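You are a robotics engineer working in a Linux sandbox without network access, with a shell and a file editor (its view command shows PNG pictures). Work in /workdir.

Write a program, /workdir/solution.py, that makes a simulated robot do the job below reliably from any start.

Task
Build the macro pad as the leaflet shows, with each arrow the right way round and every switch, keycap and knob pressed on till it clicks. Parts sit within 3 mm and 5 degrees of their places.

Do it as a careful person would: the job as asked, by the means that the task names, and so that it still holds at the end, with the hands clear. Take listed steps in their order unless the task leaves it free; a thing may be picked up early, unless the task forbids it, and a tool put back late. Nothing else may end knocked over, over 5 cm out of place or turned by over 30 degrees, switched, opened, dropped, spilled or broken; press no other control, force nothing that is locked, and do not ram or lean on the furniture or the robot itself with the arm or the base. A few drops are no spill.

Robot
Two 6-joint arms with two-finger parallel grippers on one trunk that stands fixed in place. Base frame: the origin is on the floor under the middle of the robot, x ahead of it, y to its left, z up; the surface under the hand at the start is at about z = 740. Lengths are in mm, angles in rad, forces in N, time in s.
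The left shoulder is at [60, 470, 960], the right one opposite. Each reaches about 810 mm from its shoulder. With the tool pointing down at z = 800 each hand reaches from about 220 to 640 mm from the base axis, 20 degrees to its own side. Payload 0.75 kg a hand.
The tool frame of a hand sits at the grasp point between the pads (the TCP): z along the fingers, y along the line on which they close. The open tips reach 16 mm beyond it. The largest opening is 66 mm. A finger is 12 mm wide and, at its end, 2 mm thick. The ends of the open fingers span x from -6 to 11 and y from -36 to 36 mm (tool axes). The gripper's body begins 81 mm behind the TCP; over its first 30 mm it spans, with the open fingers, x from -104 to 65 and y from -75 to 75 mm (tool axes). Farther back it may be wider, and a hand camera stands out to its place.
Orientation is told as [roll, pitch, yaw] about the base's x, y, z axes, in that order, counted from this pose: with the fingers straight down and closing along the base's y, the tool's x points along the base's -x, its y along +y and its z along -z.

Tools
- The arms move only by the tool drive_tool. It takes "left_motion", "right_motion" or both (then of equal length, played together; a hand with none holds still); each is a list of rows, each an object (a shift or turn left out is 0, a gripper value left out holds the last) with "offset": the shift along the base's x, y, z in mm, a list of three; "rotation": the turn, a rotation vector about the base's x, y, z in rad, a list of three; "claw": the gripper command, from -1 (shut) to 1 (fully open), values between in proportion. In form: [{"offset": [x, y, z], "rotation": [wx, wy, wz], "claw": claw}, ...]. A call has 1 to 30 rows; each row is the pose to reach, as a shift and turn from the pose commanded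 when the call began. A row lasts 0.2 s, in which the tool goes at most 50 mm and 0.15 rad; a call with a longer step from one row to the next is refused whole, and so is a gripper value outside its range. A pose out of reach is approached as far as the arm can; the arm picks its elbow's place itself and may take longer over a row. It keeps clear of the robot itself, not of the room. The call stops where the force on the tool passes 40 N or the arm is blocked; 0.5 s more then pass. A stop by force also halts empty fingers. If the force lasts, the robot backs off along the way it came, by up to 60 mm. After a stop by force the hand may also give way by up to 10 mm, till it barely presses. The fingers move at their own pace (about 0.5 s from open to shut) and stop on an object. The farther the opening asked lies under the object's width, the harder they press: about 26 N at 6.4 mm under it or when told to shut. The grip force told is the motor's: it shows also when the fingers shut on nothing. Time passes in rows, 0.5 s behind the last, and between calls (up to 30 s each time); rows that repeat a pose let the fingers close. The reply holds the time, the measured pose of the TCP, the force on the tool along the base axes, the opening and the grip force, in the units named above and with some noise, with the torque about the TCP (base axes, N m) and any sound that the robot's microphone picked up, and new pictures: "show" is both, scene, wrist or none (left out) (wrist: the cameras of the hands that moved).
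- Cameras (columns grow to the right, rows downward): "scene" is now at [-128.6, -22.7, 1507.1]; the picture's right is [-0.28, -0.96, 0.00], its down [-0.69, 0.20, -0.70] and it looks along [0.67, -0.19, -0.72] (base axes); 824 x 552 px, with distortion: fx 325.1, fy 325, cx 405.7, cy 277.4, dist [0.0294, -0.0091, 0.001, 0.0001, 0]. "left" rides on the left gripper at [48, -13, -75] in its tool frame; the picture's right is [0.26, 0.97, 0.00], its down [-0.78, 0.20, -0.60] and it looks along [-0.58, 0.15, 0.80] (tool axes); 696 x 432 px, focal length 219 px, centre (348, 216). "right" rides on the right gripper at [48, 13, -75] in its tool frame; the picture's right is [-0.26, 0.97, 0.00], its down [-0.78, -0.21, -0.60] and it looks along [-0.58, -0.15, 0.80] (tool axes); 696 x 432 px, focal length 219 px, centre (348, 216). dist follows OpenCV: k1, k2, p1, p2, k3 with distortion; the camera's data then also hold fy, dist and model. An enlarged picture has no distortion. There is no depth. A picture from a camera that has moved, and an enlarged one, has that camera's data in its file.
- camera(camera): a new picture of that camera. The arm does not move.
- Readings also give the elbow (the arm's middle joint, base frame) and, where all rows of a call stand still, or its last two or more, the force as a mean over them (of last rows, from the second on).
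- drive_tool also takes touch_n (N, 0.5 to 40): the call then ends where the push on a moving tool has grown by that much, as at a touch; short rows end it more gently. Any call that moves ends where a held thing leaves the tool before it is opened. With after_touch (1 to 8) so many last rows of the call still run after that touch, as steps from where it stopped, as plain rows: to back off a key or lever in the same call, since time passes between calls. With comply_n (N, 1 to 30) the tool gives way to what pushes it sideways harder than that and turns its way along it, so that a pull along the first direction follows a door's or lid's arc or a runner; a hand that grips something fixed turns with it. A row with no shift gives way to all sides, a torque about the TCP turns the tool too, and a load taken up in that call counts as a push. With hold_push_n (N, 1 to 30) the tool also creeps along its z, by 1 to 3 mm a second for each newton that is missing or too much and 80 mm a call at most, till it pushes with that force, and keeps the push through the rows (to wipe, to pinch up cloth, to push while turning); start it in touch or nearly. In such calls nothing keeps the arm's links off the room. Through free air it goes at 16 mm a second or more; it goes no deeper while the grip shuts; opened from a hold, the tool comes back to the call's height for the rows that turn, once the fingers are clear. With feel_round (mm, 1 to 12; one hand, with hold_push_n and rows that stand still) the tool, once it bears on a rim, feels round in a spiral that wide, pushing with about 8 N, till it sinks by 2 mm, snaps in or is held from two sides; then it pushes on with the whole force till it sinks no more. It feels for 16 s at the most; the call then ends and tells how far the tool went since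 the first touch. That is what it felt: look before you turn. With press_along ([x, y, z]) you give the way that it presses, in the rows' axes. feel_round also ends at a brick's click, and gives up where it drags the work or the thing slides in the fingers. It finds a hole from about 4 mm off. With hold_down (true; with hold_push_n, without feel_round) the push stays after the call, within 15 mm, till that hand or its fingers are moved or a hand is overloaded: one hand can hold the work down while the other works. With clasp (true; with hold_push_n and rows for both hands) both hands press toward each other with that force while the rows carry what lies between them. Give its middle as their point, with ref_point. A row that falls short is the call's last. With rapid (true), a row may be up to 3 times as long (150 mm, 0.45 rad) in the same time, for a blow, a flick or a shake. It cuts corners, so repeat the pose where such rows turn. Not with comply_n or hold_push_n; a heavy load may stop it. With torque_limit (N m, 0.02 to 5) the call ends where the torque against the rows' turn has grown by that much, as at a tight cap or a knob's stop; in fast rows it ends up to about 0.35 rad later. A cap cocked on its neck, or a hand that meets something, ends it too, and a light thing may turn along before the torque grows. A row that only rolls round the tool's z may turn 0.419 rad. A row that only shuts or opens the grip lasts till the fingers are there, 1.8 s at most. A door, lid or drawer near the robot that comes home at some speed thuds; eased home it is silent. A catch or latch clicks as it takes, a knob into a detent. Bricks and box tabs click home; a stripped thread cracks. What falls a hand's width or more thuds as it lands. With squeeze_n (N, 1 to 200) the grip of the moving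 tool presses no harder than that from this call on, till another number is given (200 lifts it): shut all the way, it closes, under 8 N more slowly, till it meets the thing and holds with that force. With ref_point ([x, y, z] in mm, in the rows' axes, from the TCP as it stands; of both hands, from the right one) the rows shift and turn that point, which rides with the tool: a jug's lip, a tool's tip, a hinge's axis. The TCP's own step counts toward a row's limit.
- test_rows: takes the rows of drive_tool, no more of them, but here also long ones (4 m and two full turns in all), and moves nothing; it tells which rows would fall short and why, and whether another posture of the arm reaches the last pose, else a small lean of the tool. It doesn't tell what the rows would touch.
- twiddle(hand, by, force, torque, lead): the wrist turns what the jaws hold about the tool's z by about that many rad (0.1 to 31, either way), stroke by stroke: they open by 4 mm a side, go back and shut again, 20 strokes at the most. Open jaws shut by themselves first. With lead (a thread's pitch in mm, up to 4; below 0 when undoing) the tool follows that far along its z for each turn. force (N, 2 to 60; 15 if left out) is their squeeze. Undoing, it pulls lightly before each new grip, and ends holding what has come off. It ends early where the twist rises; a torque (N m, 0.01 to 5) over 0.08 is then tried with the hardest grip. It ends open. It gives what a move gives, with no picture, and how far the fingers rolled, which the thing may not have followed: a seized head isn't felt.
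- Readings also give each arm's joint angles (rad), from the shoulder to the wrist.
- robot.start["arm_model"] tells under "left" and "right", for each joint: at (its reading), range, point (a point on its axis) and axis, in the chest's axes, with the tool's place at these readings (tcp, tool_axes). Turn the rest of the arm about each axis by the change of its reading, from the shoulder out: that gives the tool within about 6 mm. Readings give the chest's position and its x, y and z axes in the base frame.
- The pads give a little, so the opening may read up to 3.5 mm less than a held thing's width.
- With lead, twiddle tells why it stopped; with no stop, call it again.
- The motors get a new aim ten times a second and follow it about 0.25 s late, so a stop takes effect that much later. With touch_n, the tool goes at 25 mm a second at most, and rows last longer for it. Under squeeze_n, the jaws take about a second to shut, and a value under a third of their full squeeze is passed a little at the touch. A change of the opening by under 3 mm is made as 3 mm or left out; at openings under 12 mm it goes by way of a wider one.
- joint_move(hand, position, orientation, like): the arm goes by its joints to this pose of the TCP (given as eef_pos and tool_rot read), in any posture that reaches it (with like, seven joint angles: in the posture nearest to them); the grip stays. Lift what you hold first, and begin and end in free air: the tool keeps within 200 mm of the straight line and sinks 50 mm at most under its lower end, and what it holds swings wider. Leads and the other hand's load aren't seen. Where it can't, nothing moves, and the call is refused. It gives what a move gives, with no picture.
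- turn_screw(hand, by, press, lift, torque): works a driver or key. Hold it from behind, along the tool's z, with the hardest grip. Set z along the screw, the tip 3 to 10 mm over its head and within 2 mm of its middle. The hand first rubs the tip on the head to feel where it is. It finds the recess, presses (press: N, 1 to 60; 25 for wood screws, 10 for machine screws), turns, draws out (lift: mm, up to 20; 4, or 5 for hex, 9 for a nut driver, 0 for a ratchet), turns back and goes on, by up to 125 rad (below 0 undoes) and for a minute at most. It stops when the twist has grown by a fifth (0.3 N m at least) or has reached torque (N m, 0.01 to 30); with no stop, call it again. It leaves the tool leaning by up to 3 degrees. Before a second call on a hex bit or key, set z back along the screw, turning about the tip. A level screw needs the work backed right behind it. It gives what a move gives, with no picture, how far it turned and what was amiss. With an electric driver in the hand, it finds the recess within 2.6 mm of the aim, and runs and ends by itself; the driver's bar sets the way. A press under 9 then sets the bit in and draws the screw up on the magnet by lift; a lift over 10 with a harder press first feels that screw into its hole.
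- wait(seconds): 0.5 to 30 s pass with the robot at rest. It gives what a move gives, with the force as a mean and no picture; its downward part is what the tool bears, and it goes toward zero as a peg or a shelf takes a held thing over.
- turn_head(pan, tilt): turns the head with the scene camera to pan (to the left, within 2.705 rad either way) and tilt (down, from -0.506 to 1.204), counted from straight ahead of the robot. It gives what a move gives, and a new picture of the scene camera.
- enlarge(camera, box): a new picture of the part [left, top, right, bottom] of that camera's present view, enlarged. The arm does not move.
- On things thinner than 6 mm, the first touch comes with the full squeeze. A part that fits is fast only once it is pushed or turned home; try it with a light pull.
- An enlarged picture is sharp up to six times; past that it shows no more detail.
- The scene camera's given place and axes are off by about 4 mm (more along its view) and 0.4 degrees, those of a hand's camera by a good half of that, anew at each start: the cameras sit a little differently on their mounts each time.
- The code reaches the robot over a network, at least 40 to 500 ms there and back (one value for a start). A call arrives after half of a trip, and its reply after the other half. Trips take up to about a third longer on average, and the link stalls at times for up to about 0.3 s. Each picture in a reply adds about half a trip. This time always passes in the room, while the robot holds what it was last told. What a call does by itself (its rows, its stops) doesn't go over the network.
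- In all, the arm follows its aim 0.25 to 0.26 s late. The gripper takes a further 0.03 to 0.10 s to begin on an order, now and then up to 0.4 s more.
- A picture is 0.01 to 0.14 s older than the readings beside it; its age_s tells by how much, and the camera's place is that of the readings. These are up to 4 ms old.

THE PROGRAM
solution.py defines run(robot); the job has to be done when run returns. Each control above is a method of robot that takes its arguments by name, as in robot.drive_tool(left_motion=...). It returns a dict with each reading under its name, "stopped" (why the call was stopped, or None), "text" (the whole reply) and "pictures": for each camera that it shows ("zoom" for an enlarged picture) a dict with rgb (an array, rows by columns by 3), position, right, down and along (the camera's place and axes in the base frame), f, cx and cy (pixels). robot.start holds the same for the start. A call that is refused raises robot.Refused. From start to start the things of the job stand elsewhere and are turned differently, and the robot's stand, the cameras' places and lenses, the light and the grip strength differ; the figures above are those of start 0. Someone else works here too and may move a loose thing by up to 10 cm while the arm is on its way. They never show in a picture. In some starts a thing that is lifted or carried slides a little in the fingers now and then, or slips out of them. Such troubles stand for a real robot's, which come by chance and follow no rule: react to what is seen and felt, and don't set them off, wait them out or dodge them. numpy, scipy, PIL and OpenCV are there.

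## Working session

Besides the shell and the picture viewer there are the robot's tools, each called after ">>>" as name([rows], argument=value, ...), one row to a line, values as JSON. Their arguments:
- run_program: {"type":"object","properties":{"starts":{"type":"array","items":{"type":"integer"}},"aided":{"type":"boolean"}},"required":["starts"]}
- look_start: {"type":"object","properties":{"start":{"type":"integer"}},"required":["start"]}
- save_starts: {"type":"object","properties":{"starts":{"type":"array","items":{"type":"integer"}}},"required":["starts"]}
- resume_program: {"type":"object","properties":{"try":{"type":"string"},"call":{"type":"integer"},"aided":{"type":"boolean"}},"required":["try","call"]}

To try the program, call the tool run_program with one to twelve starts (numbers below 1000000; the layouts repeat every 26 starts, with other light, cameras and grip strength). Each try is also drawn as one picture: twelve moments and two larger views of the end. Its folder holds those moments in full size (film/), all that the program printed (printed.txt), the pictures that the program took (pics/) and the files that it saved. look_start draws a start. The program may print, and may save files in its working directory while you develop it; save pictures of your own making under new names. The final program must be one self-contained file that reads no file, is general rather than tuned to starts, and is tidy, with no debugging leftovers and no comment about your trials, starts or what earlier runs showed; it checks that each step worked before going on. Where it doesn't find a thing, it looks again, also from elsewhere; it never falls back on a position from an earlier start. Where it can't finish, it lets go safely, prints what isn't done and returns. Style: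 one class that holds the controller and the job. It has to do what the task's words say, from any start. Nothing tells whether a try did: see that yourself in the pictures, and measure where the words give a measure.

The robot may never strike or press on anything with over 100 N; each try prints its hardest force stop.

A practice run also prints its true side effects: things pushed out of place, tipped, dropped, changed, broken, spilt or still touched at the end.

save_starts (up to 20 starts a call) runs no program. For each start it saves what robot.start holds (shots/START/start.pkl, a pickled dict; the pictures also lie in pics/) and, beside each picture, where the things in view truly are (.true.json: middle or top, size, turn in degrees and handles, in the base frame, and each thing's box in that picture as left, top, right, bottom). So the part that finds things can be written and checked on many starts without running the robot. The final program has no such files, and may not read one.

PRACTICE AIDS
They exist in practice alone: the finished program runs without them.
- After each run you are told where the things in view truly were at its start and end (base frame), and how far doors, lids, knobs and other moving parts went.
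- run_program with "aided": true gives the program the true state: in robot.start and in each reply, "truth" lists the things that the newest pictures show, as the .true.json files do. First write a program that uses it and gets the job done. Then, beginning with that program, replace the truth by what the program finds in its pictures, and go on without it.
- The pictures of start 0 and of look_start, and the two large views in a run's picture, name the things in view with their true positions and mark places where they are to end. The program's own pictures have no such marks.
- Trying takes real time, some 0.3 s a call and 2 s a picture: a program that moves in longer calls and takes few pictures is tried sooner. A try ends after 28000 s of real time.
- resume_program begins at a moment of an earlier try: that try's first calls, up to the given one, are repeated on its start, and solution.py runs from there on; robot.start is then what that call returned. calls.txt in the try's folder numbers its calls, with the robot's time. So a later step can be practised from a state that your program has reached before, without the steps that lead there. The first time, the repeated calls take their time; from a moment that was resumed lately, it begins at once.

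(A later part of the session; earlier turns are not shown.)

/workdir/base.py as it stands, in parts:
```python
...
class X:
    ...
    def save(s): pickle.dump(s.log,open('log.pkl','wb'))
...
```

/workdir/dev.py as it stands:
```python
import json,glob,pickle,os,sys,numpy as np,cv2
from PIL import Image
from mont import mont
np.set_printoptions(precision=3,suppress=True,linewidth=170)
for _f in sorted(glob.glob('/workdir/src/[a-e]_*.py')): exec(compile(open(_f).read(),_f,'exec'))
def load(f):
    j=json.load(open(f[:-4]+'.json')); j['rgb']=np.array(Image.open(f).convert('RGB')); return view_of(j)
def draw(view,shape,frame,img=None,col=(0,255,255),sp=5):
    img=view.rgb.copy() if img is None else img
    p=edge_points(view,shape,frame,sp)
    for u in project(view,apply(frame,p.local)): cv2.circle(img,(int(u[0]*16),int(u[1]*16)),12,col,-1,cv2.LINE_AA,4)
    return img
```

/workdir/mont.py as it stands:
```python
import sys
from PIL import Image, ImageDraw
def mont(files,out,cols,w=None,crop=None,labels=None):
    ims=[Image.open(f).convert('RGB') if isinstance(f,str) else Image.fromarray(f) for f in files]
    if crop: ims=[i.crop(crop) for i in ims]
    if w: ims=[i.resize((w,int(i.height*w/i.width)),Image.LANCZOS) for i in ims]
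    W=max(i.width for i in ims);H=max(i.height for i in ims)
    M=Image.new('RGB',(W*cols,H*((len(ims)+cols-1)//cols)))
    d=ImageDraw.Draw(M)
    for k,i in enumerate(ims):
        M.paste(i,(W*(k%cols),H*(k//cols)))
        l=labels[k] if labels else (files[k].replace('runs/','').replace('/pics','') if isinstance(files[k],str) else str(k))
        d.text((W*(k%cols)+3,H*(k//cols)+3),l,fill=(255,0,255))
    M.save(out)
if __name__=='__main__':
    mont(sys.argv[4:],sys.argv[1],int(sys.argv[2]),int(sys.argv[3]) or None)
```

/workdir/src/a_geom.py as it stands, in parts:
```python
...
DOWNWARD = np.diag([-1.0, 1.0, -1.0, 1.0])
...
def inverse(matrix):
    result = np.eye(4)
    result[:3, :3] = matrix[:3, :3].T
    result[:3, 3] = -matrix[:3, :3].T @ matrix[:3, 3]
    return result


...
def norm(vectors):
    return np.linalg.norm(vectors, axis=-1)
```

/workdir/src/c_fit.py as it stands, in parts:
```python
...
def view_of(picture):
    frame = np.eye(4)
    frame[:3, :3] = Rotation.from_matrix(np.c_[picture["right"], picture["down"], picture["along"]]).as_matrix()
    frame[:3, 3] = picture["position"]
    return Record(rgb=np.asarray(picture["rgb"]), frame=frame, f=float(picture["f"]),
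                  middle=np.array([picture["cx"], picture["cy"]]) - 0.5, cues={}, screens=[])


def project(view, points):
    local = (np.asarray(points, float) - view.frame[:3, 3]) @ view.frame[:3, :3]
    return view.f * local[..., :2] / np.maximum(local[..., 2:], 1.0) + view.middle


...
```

View /workdir/tmp/a.png

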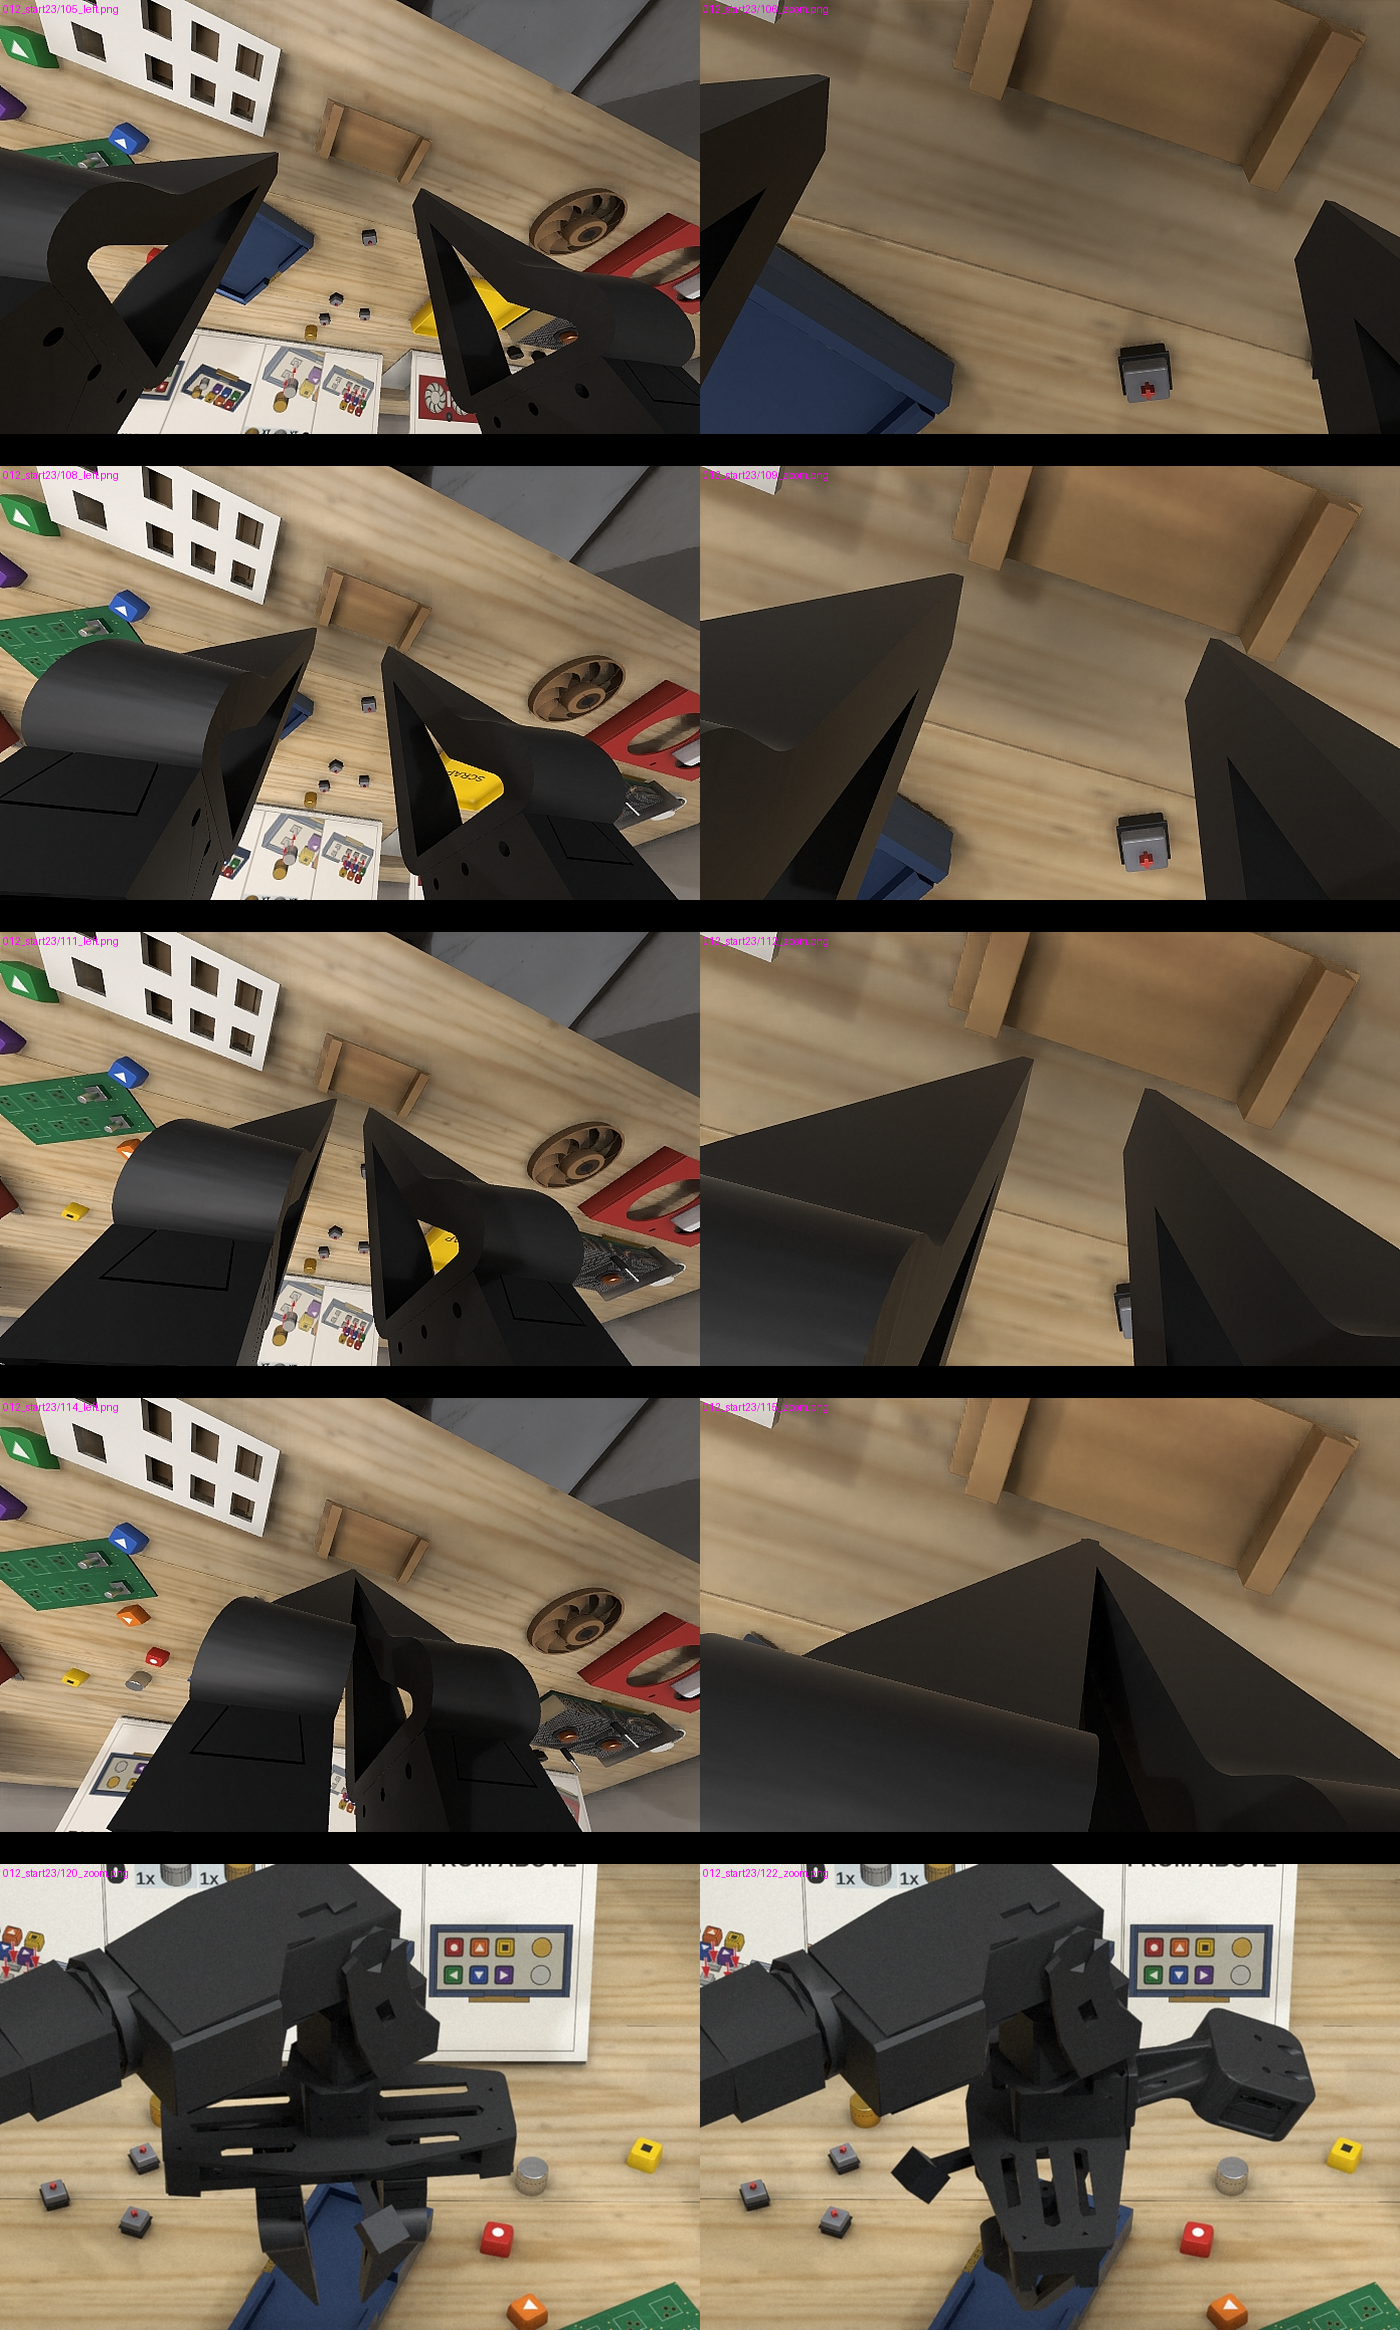

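```bash
cd /workdir
cat > tmp/fin.py <<'EOF'
import sys;sys.path.insert(0,'/workdir')
from dev import *
ims=[]
for n in (106,109,112):
    v=load(f'runs/012_start23/pics/{n}_zoom.png')
    g=np.clip((v.rgb/255.)**.5*255*1.2,0,255).astype(np.uint8)
    g=cv2.resize(g,None,fx=2,fy=2,interpolation=cv2.INTER_CUBIC)
    for x in range(0,1392,100): cv2.line(g,(x,0),(x,10),(255,0,0)); cv2.putText(g,str(x//2),(x,22),0,.4,(255,0,0))
    for y in range(0,864,100): cv2.line(g,(0,y),(10,y),(255,0,0)); cv2.putText(g,str(y//2),(12,y),0,.4,(255,0,0))
    ims.append(g)
Image.fromarray(np.vstack(ims[:2])).save('tmp/a.png')
EOF
python3 tmp/fin.py; cat tmp/cal.py | head -40
```

```text
import sys; sys.path.insert(0,'/workdir')
from dev import *
from scipy.optimize import least_squares
def fingers(view,side):
    cam=np.eye(4); s=-1 if side=='left' else 1
    a=np.array([-.58,-.15*s,.8]);r=np.array([-.26*s,.97,0]);cam[:3,:3]=Rotation.from_matrix(np.c_[r,np.cross(a,r),a]).as_matrix();cam[:3,3]=[48,13*s,-75]
    tool=view.frame@inverse(cam)
    so=[planes_of(np.array([[x,k*y,z] for x,y,z in [(-6,33,16),(6,33,16),(-6,36,16),(6,36,16),(-25,33,-60),(25,33,-60),(-25,70,-60),(25,70,-60)]],float),2) for k in(1,-1)]
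    return placed(so,tool)
def calib(make,items,names,d,rounds=4,out='tmp/a.png',cols=3,w=520,prior=1.):
    views=[];fr=[]
    for f,T,side in items:
        v=load('/workdir/runs/'+f+'_zoom.png'); v.screens=fingers(v,side); sh=make(d)
        ax=v.frame[:3,2]
        st=[moved(T,np.r_[ax*z,0,0,a]) for a in(-.06,0,.06) for z in(-6,0,6)]
        c=search(v,sh,st,150,coarse=4,keep=4)
        r=max((fit([v],sh,s,[10,10,8,.07,.07,.1],(24,12,6,3)) for s in c),key=lambda r:r.score)
        views.append(v);fr.append(r.frame)
    d0=dict(d)
    for k in range(rounds):
        sh=make(d); reach=(10,6,4,3,3,3)[k]
        pts=[find_edges(v,sh,T,reach,4.) for v,T in zip(views,fr)]
        ms=[match(v,p,T,reach/2) for v,p,T in zip(views,pts,fr)]
        base=np.array([d[n] for n in names])
        C0=sh.corners; dC=[make({**d,n:d[n]+.01}).corners-C0 for n in names]
        def res(x):
            C=C0+sum(c*(a/.01) for c,a in zip(dC,x[:len(names)])); o=[]
            for i,(v,p,T,(m,w_)) in enumerate(zip(views,pts,fr,ms)):
                L=C[p.ends[:,0]]*(1-p.share[:,None])+C[p.ends[:,1]]*p.share[:,None]
                s=x[len(names)+6*i:len(names)+6*i+6]*[1,1,1,.01,.01,.01]
                o.append((np.sum((project(v,apply(moved(T,s),L))-p.pixels)*p.normal,1)-m)*np.sqrt(w_))
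                o.append(gap(items[i][1],moved(T,s))*[.2,.2,.2,20,20,20])
            return np.r_[np.concatenate(o),(base+x[:len(names)]-[d0[n] for n in names])*prior]
        s=least_squares(res,np.zeros(len(names)+6*len(views)),loss='soft_l1',f_scale=.5)
        d={**d,**dict(zip(names,base+s.x[:len(names)]))}
        fr=[moved(T,s.x[len(names)+6*i:len(names)+6*i+6]*[1,1,1,.01,.01,.01]) for i,T in enumerate(fr)]
    print({n:round(float(d[n]),2) for n in names})
    sh=make(d)
    for it,v,T in zip(items,views,fr):
        g=gap(it[1],T);r=fit([v],sh,T,[10,10,8,.07,.07,.1],(3,));print(it[0],g[:3].round(1),np.degrees(g[3:]).round(1),round(r.score,2),r.count,np.sqrt(np.diag(r.spread))*[1,1,1,57,57,57])
```

View /workdir/tmp/a.png

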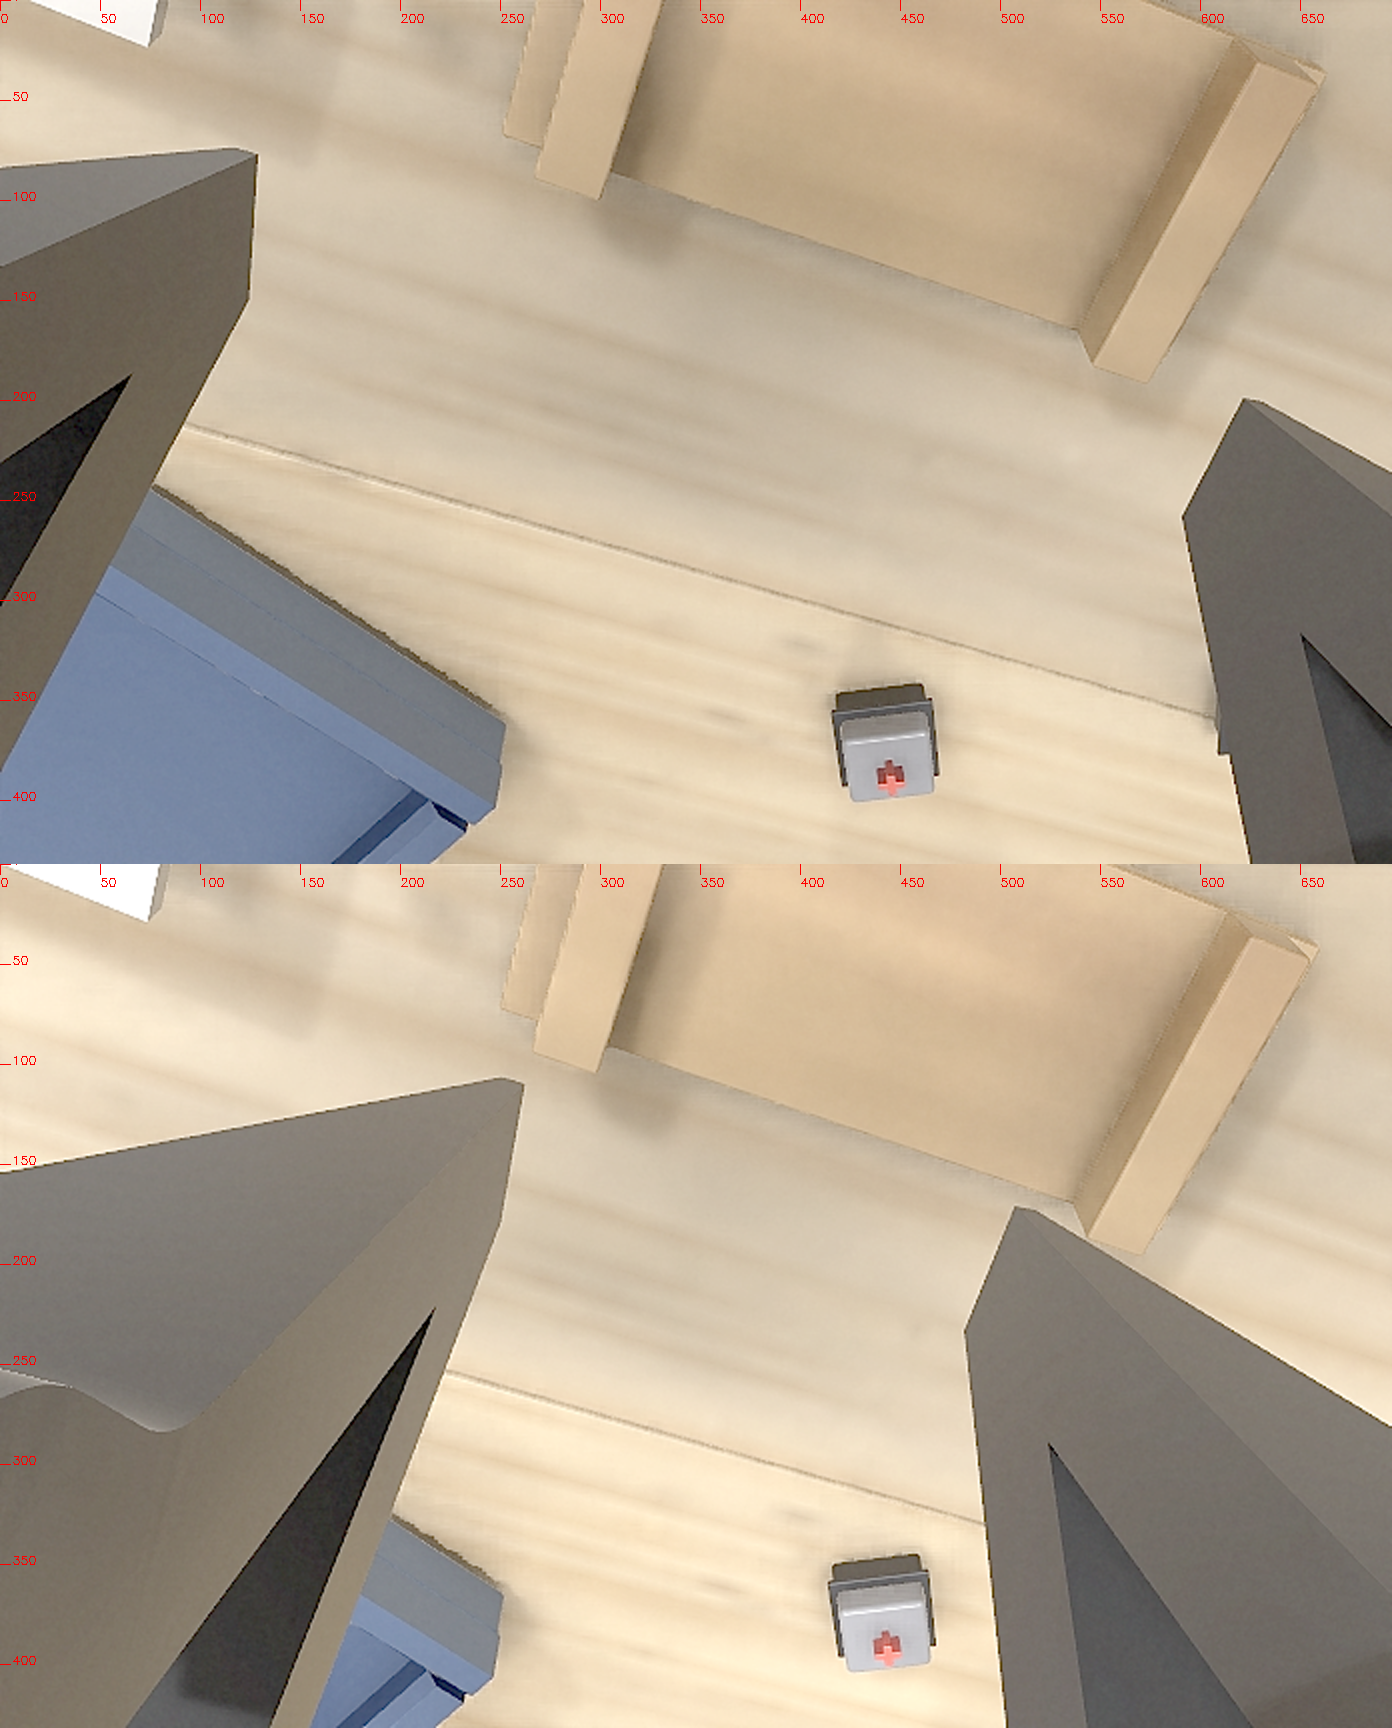

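```bash
cd /workdir && cat > tmp/fin2.py <<'EOF'
import sys;sys.path.insert(0,'/workdir')
from dev import *
from scipy.optimize import least_squares
def rpose(d,h):
    T=np.eye(4);T[:3,:3]=Rotation.from_euler('xyz',d[h+'_tool_rot']).as_matrix();T=T@DOWNWARD;T[:3,3]=d[h+'_eef_pos'];return T
log=pickle.load(open('runs/012_start23/log.pkl','rb'))
st=log[0][2]
def fr(p):
    return view_of({**p,'rgb':np.zeros((2,2,3))}).frame
for h in('left','right'):
    M=inverse(rpose(st,h))@fr(st['pictures'][h]);print(h,M.round(4))
M=inverse(rpose(st,'left'))@fr(st['pictures']['left'])
V={}
for n in (105,106,108,109,111,112,114,115):
    v=load(glob.glob(f'runs/012_start23/pics/{n}_*.png')[0]);v.frame=M;V[n]=v;print(n,v.f,v.middle)
op={105:66,106:66,108:33,109:33,111:15.1,112:15.1,114:0,115:0}
F={'Ain':[(106,-1,129,77.5),(106,1,622,199),(109,-1,262,110),(109,1,508,171)],
'Aout':[(106,-1,118,74),(106,1,631,201),(109,-1,251,106.5),(109,1,517,173)],
'Bin':[(106,-1,124.5,150),(106,1,591,258),(109,-1,250,179),(109,1,482,233)],
'apex':[(106,-1,66,187),(106,1,650,317),(109,-1,218,221),(109,1,524,289)]}
k=696/700
F['base_in']=[(105,-1,158*k,372*k),(105,1,481*k,409*k),(108,-1,232*k,(848-466)*k),(108,1,411*k,(877-466)*k),(111,1,384*k,(1335-932)*k),(114,1,355*k,(1790-1398)*k)]
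for name,obs in F.items():
    def res(x): return np.concatenate([project(V[n],[x[0],s*(op[n]/2+x[1])+x[3],x[2]])-[u,v] for n,s,u,v in obs])
    r=least_squares(res,[0,0,10,0]);print(name,r.x.round(2),r.fun.round(1))
EOF
python3 tmp/fin2.py; python3 - <<'EOF'
import sys;sys.path.insert(0,'/workdir')
from dev import *
ims=[]
for n in (105,111):
    v=load(f'runs/012_start23/pics/{n}_left.png')
    g=np.clip((v.rgb/255.)**.45*255*1.2,0,255).astype(np.uint8)
    g=cv2.resize(g,None,fx=2,fy=2,interpolation=cv2.INTER_CUBIC)
    for x in range(0,1392,100): cv2.line(g,(x,0),(x,10),(255,0,0)); cv2.putText(g,str(x//2),(x,22),0,.4,(255,0,0))
    for y in range(0,864,100): cv2.line(g,(0,y),(10,y),(255,0,0)); cv2.putText(g,str(y//2),(12,y),0,.4,(255,0,0))
    ims.append(g)
Image.fromarray(np.vstack(ims[:2])).save('tmp/a.png')
EOF
```

```text
left [[  0.257  -0.776  -0.576  47.443]
 [  0.966   0.205   0.155 -13.979]
 [ -0.002  -0.596   0.803 -76.22 ]
 [  0.      0.      0.      1.   ]]
right [[ -0.255  -0.776  -0.576  48.264]
 [  0.967  -0.205  -0.151  12.552]
 [ -0.001  -0.596   0.803 -74.257]
 [  0.      0.      0.      1.   ]]
105 219.1 [347.5 215.5]
106 762.5 [375.3 299. ]
108 219.1 [347.5 215.5]
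109 762.5 [375.3 299. ]
111 219.1 [347.5 215.5]
112 762.5 [375.3 299. ]
114 219.1 [347.5 215.5]
115 762.5 [375.3 299. ]
Ain [ 6.91  0.01 15.16 -1.22] [-0.1 -0.  -0.1 -0.1  0.   0.2  0.1 -0.1]
Aout [ 6.92  1.38 15.29 -1.24] [-0.3  0.1 -0.3 -0.4  0.2  0.5  0.4 -0.3]
Bin [-3.02 -0.1  15.06 -1.2 ] [-0.2 -0.  -0.2  0.   0.1  0.1  0.2 -0.1]
apex [ 0.65  1.76 -2.6  -1.25] [-0.1  0.3  0.1 -0.2 -0.   0.   0.  -0.2]
base_in [-16.2    5.4  -59.36  -1.09] [-4.4  7.4 -5.9 -3.2  3.9  4.1  6.6 -9.9  0.2 -4.6 -0.3  3.9]
```

View /workdir/tmp/a.png

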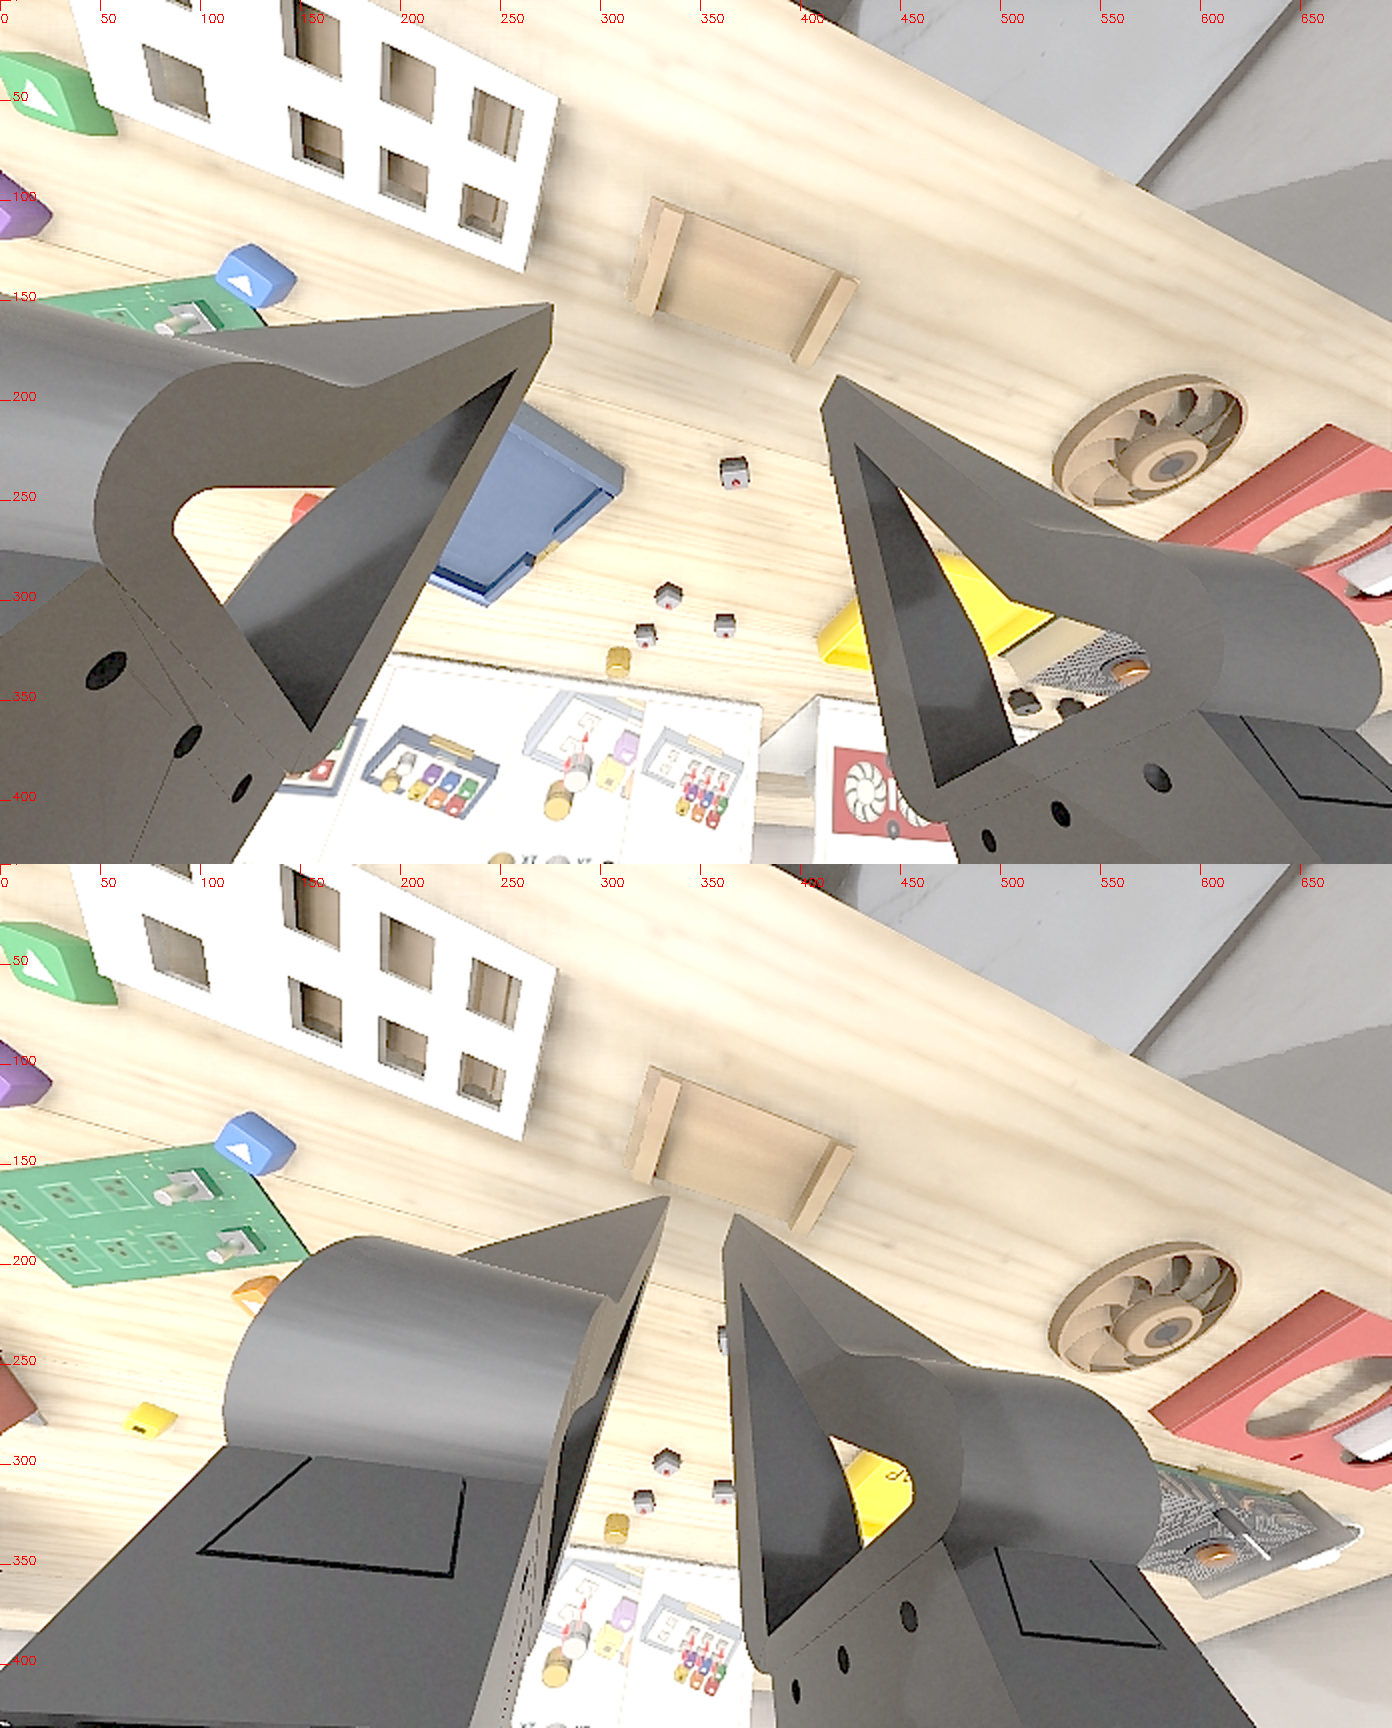

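```bash
cd /workdir && cat >> tmp/fin2.py <<'EOF'
print()
F={'winfar':[(105,-1,155,365),(105,1,468,393),(111,1,384,385)],
'junc_in':[(105,-1,52,283),(105,1,600,355),(111,-1,272,309),(111,1,472,338)],
'junc_out':[(105,1,673,364),(111,-1,114,291),(111,1,569,351)],
'notch_in':[(105,-1,178,193),(105,1,520,263),(111,-1,305,218),(111,1,424,245)],
'notch_out':[(111,1,485,251),(105,1,570,270)],
}
for name,obs in F.items():
    def res(x): return np.concatenate([project(V[n],[x[0],s*(op[n]/2+x[1])-1.22,x[2]])-[u,v] for n,s,u,v in obs])
    r=least_squares(res,[0,0,-10]);print(name,r.x.round(2),r.fun.round(1))
L={'outer':([6.92,1.38,15.2],[(106,-1,0,83),(106,1,696,236),(109,-1,0,154),(109,1,696,281)]),
'far':([-3.02,-.05,15.1],[(106,-1,0,385),(106,1,625,431),(109,-1,156,431),(109,1,503,431)]),
'near':([6.91,0,15.1],[(106,-1,0,133),(109,-1,110,262)]),
}
for name,(p0,obs) in L.items():
    def res(x):
        o=[]
        for n,s,u,v in obs:
            a,b=[project(V[n],[p[0],s*(op[n]/2+p[1])-1.22,p[2]]) for p in(p0,[x[0],x[1],-25])]
            d=(b-a)/norm(b-a);o.append(d[0]*(v-a[1])-d[1]*(u-a[0]))
        return np.array(o)
    r=least_squares(res,[0,0]);print(name,r.x.round(2),r.fun.round(1))
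EOF
python3 tmp/fin2.py | tail -9
```

```text
winfar [-18.66   7.31 -56.39] [-0.2 -0.3  0.  -0.1 -0.3  0.3]
junc_in [ 17.73   7.78 -60.09] [-1.  -1.9 -1.   0.   0.3  1.9 -0.6 -0.2]
junc_out [ 17.09  27.19 -59.79] [ 1.3  1.4 -0.5 -1.1 -2.4 -0.1]
notch_in [ 17.8    6.25 -39.39] [-2.2 -0.1 -2.1 -0.5  1.3  1.4  1.  -1.4]
notch_out [ 18.78  21.72 -39.07] [-0.1  0.7  0.1 -0.7]
outer [15.27 18.82] [ 0.6 -0.2 -0.   0.4]
far [-16.93   3.69] [ 0.3  0.4 -0.2 -0.2]
near [14.66  4.46] [-0. -0.]
```

```bash
cd /workdir
cat tmp/an3.py; cat tmp/an4.py; python3 tmp/an4.py 2>&1 | tail -40
```

```text
from cal import *
def rpose(d,h):
    T=np.eye(4);T[:3,:3]=Rotation.from_euler('xyz',d[h+'_tool_rot']).as_matrix();T=T@DOWNWARD;T[:3,3]=d[h+'_eef_pos'];return T
def getarm(st,h):
    ch=np.eye(4);ch[:3,:3]=np.array(st['chest axes']).T;ch[:3,3]=st['chest position'];return arm_of(st['arm_model'][h],ch)
if __name__=='__main__':
  for run in sys.argv[1:]:
    log=pickle.load(open(f'/workdir/runs/{run}/log.pkl','rb'));st=log[0][2]
    t=[t for t in st['truth'] if t['name']=='switch plate'][0];T0=flat(*t['centre'][:2],754,r(t['yaw']))
    fs=sorted(glob.glob(f'/workdir/runs/{run}/pics/*zoom.png'));k=0;sh=plate_shape(D);out=[];last=dict(st)
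    for name,kw,d in log:
        if name!='enlarge': last.update(d);continue
        h=kw['camera'];v=load(fs[k]);k+=1;v.screens=fingers(v,h);arm=getarm(st,h)
        ax=v.frame[:3,2]
        c=search(v,sh,[moved(T0,np.r_[ax*z,0,0,a]) for a in(-.06,0,.06) for z in(-10,0,10)],120,coarse=4,keep=3)
        f=max((fit([v],sh,s,[10,10,8,.07,.07,.1],(24,12,6,3,3)) for s in c),key=lambda r:r.score)
        T=rpose(last,h);q=np.array(last[h+'_joint angles'])[arm.used];qi=solve(arm,T,q)
        E=T0@inverse(f.frame); true=E@T; dq=solve(arm,true,qi)-qi
        out.append((h,T,qi,v.frame,f,true))
        g=gap(T,true);m=inverse(T)@v.frame
        if len([o for o in out if o[0]==h])<=15: print(h[0],qi.round(2),'fk',(qi-q).round(3).__abs__().max(),'err',g[:3].round(1),np.degrees(g[3:]).round(1),'dq',np.degrees(dq).round(1),round(f.score,2),m[:3,3].round(1))
    pickle.dump((out,T0,st['arm_model']),open(f'/workdir/tmp/{run}.pkl','wb'))
from an3 import *
for run in sys.argv[1:]:
    out,T0,am=pickle.load(open(f'/workdir/tmp/{run}.pkl','rb'))
    log=pickle.load(open(f'/workdir/runs/{run}/log.pkl','rb'));st=log[0][2]
    for h in('left','right'):
        arm=getarm(st,h);p=st['pictures'][h];M=inverse(rpose(st,h))@view_of({**p,'rgb':0}).frame
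        o=[a for a in out if a[0]==h]
        Q=[solve(arm,a[3]@inverse(M),a[2]) for a in o]
        def res(x,full=False):
            R=[];Mt=M@pose(x[6:9],x[9:12]*.01);P=moved(T0,np.r_[x[12:15],0,0,x[15]*.01])
            for a,q in zip(o,Q):
                T,J=chain(arm,q)
                arm_=J[2,1:3]/500
                dq=x[:6]*.01+np.r_[0,arm_*x[16:18]*.01,0,0,0]
                cam=chain(arm,q+dq)[0]@Mt
                pred=a[3]@inverse(cam)@P
                g=gap(pred,a[4].frame)
                R.append(g)
            if full: return np.array(R)
            return np.r_[(np.array(R)/[.3,.3,.3,.005,.005,.003]).ravel(),x[:6]/4,x[6:9]/2,x[9:12]/.5,x[12:15]/.4,x[15]/.5,x[16:]/2]
        s=least_squares(res,np.zeros(18));R=res(s.x,True)*[1,1,1,57,57,57]
        print(run,h,'mount',M[:3,3],'dq deg',(s.x[:6]*.573).round(1),'mount err',s.x[6:9].round(1),(s.x[9:12]*.573).round(2),'flex',s.x[16:].round(1))
        print('  rms big',R[:15].std(0).round(2),'small',R[15:].std(0).round(2), 'max',np.abs(R).max(0).round(2))
        if run.endswith('23'):
          # small steps
          az=None;prev=None;rows=[]
          for name,kw,d in log:
            if name=='drive_tool' and h+'_motion' in kw:
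                m=kw[h+'_motion'];T=rpose(d,h)
                if len(m)==1 and abs(norm(np.array(m[0]['offset']))-1)<1e-3:
                    az=np.arctan2(T0[1,3]-(470 if h=='left' else -470),T0[0,3]-60);Z=flat(0,0,0,-az)[:3,:3]
                    rows.append(np.r_[Z@m[0]['offset'],Z@(T[:3,3]-prev[:3,3])])
                prev=T
          rows=np.array(rows)
          for k in range(3): print('  axis',k);print(rows[18*k:18*k+18].T[[k,3,4,5]].round(1))
```

```bash
cd /workdir/tmp && python3 an4.py 010_start23 010_start12 2>&1 | grep -A1 mount; python3 - <<'EOF'
import sys;sys.path.insert(0,'/workdir')
from dev import *
st=pickle.load(open('/workdir/shots/3/start.pkl','rb'))
print(st.keys());print(st['text'][:1500]);print(st['arm_model']['left']);print(st['truth'][:3] if 'truth' in st else '')
print(json.load(open(glob.glob('/workdir/shots/3/pics/*scene.true.json')[0])) if glob.glob('/workdir/shots/3/pics/*scene.true.json') else os.listdir('/workdir/shots/3'))
EOF
```

```text
010_start23 left mount [ 47.443 -13.979 -76.22 ] dq deg [-0.3  0.2  0.   0.9 -0.5  4.8] mount err [ 0.2 -1.  -1.2] [-0.06  0.14  0.  ] flex [-0.1  0.2]
  rms big [0.15 0.13 0.16 0.05 0.17 0.02] small [0.14 0.14 0.1  0.01 0.02 0.01] max [0.38 0.31 0.44 0.2  0.45 0.04]
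--
010_start23 right mount [ 48.264  12.552 -74.257] dq deg [-0.7  0.1 -0.1  0.7  0.6 -2.8] mount err [-0.8 -0.5 -0.4] [-0.14 -0.09 -0.11] flex [ 0.1 -0.5]
  rms big [0.18 0.27 0.17 0.13 0.13 0.04] small [0.1  0.07 0.11 0.02 0.04 0.02] max [0.56 0.75 0.31 0.44 0.29 0.1 ]
--
010_start12 left mount [ 47.66  -13.472 -76.301] dq deg [ 0.4  1.  -0.7 -2.2  0.5  0.4] mount err [-1.3 -0.9  0.1] [-0.06  0.29  0.23] flex [ 0.5 -0.8]
  rms big [0.18 0.21 0.15 0.13 0.19 0.04] small [0.09 0.11 0.1  0.01 0.02 0.01] max [0.47 0.48 0.3  0.35 0.58 0.08]
010_start12 right mount [ 48.172  12.802 -74.008] dq deg [ 0.2  1.  -1.2 -1.7  1.9 -0.9] mount err [-3.5  2.5  2.2] [0.05 0.18 0.19] flex [ 0.9 -0.8]
  rms big [0.44 0.43 0.16 0.21 0.28 0.06] small [0.11 0.1  0.12 0.02 0.03 0.01] max [1.42 1.04 0.34 0.41 0.69 0.18]
dict_keys(['stopped', 'text', 'time_s', 'left_eef_pos', 'left_tool_rot', 'left_contact_force', 'left_moment', 'left_opening', 'left_finger_force', 'left_joint angles', 'left_elbow', 'right_eef_pos', 'right_tool_rot', 'right_contact_force', 'right_moment', 'right_opening', 'right_finger_force', 'right_joint angles', 'right_elbow', 'chest position', 'chest axes', 'head pan, tilt', 'pictures', 'arm_model'])
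time_s: 0.0
left_eef_pos: [343.1, 80.7, 1004.9]
left_tool_rot: [0.012, 0.007, -0.004]
left_contact_force: [0.4, 0.0, -0.5]
left_moment: [0.03, 0.01, 0.02]
left_opening: 66.0
left_finger_force: 0.1
left_joint angles: [0.942, 0.45, 0.0, 1.117, 0.0, 1.588, 0.937]
left_elbow: [168.1, 321.0, 1204.0]
right_eef_pos: [301.0, -185.8, 1077.1]
right_tool_rot: [-0.01, 0.007, 0.003]
right_contact_force: [0.3, -0.2, -0.3]
right_moment: [0.02, -0.01, -0.02]
right_opening: 66.0
right_finger_force: 0.1
right_joint angles: [0.867, 0.054, 0.0, 1.449, -0.002, 1.653, 0.864]
right_elbow: [109.0, -412.1, 1256.2]
chest position: [0.1, -0.2, 959.9]
chest axes: [[1.0, 0.0, 0.0], [0.0, 1.0, 0.0], [0.0, 0.0, 1.0]]
head pan, tilt: [-0.211, 0.717]
{'at': [0.94248, 0.45117, 0.0, 1.11719, -0.00052, 1.58842, 0.93777], 'range': [[-3.05433, 3.05433], [-1.81514, 1.22173], [0.0, 0.0], [0.03491, 3.10669], [-3.05433, 3.05433], [-1.8326, 2.19911], [-3.05433, 3.05433]], 'point': [[60.0, 470.0, -48.1], [60.0, 470.0, 0.0], [60.0, 470.0, 0.0], [168.4, 320.8, 244.0], [286.0, 159.0, 244.5], [344.7, 78.1, 244.8], [343.8, 79.5, 140.0]], 'axis': [[0.0, 0.0, -1.0], [0.809, 0.5878, 0.0], [0.0, 0.0, 0.0], [0.809, 0.5878, 0.0], [-0.5878, 0.809, -0.0025], [0.809, 0.5878, 0.0005], [0.0085, -0.0126, 0.9999]], 'slides': [False, False, False, False, False, False, False], 'tcp': [343.1, 80.7, 45.0], 'tool_axes': [[-1.0, 0.0037, 0.0078], [0.0038, 0.9999, 0.0126], [-0.0077, 0.0126, -0.9999]]}

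{'time_s': 0.0, 'things': [{'name': 'macro pad case', 'centre': [451.0, -55.0, 750.0], 'size': [139.0, 76.0, 21.0], 'yaw': 2.0, 'tilt': 0, 'foot_top_z': [740.0, 761.0], 'box': [349, 330, 389, 387]}, {'name': 'keypad circuit board', 'centre': [492.0, 64.0, 765.0], 'size': [124.0, 56.0, 19.0], 'yaw': 92.0, 'tilt': 0, 'foot_top_z': [755.0, 774.0], 'box': [291, 337, 345, 366]}, {'name': 'switch plate', 'centre': [327.0, -243.0, 756.0], 'size': [124.0, 56.0, 5.0], 'yaw': -101.0, 'tilt': 0, 'foot_top_z': [754.0, 759.0], 'box': [431, 373, 489, 397]}, {'name': 'key switch', 'centre': [416.0, 123.0, 748.0], 'size': [16.0, 16.0, 16.0], 'yaw': -60.0, 'tilt': 0, 'foot_top_z': [740.0, 755.0], 'box': [289, 380, 298, 390]}, {'name': 'red keycap', 'centre': [416.0, -219.0, 746.0], 'size': [18.0, 18.0, 11.0], 'yaw': -33.0, 'tilt': 0, 'foot_top_z': [740.0, 751.0], 'box': [433, 354, 442, 363]}, {'name': 'key switch', 'centre': [405.0, 42.0, 748.0], 'size': [16.0, 16.0, 16.0], 'yaw': -57.0, 'tilt': 0, 'foot_top_z': [740.0, 755.0], 'box': [325, 378, 334, 387]}, {'name': 'orange keycap', 'centre': [622.0, -237.0, 746.0], 'size': [18.0, 18.0, 11.0], 'yaw': 37.0, 'tilt': 0, 'foot_top_z': [740.0, 751.0]}, {'name': 'key switch', 'centre': [470.0, 85.0, 748.0], 'size': [16.0, 16.0, 16.0], 'yaw': -90.0, 'tilt': 0, 'foot_top_z': [740.0, 755.0], 'box': [306, 362, 313, 367]}, {'name': 'yellow keycap', 'centre': [569.0, -237.0, 746.0], 'size': [18.0, 18.0, 11.0], 'yaw': 39.0, 'tilt': 0, 'foot_top_z': [740.0, 751.0], 'box': [424, 308, 433, 316]}, {'name': 'key switch', 'centre': [470.0, 35.0, 748.0], 'size': [16.0, 16.0, 16.0], 'yaw': -90.0, 'tilt': 0, 'foot_top_z': [740.0, 755.0], 'box': [328, 358, 334, 362]}, {'name': 'green keycap', 'centre': [557.0, -138.0, 746.0], 'size': [18.0, 18.0, 11.0], 'yaw':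 64.0, 'tilt': 0, 'foot_top_z': [740.0, 751.0], 'box': [390, 317, 398, 325]}, {'name': 'blue keycap', 'centre': [495.0, -317.0, 746.0], 'size': [18.0, 18.0, 11.0], 'yaw': -57.0, 'tilt': 0, 'foot_top_z': [740.0, 751.0], 'box': [460, 323, 470, 332]}, {'name': 'purple keycap', 'centre': [405.0, -261.0, 746.0], 'size': [18.0, 18.0, 11.0], 'yaw': -74.0, 'tilt': 0, 'foot_top_z': [740.0, 751.0], 'box': [451, 354, 460, 363]}, {'name': 'gold knob', 'centre': [558.0, 107.0, 748.0], 'size': [19.0, 19.0, 16.0], 'yaw': 108.0, 'tilt': 0, 'foot_top_z': [740.0, 756.0], 'box': [295, 331, 304, 341]}, {'name': 'silver knob', 'centre': [474.0, -191.0, 748.0], 'size': [19.0, 19.0, 16.0], 'yaw': -56.0, 'tilt': 0, 'foot_top_z': [740.0, 756.0], 'box': [417, 336, 425, 345]}, {'name': 'board rest', 'centre': [330.0, -15.0, 747.0], 'size': [90.0, 40.0, 14.0], 'yaw': -90.0, 'tilt': 0, 'foot_top_z': [740.0, 754.0], 'box': [337, 393, 381, 421]}]}
```

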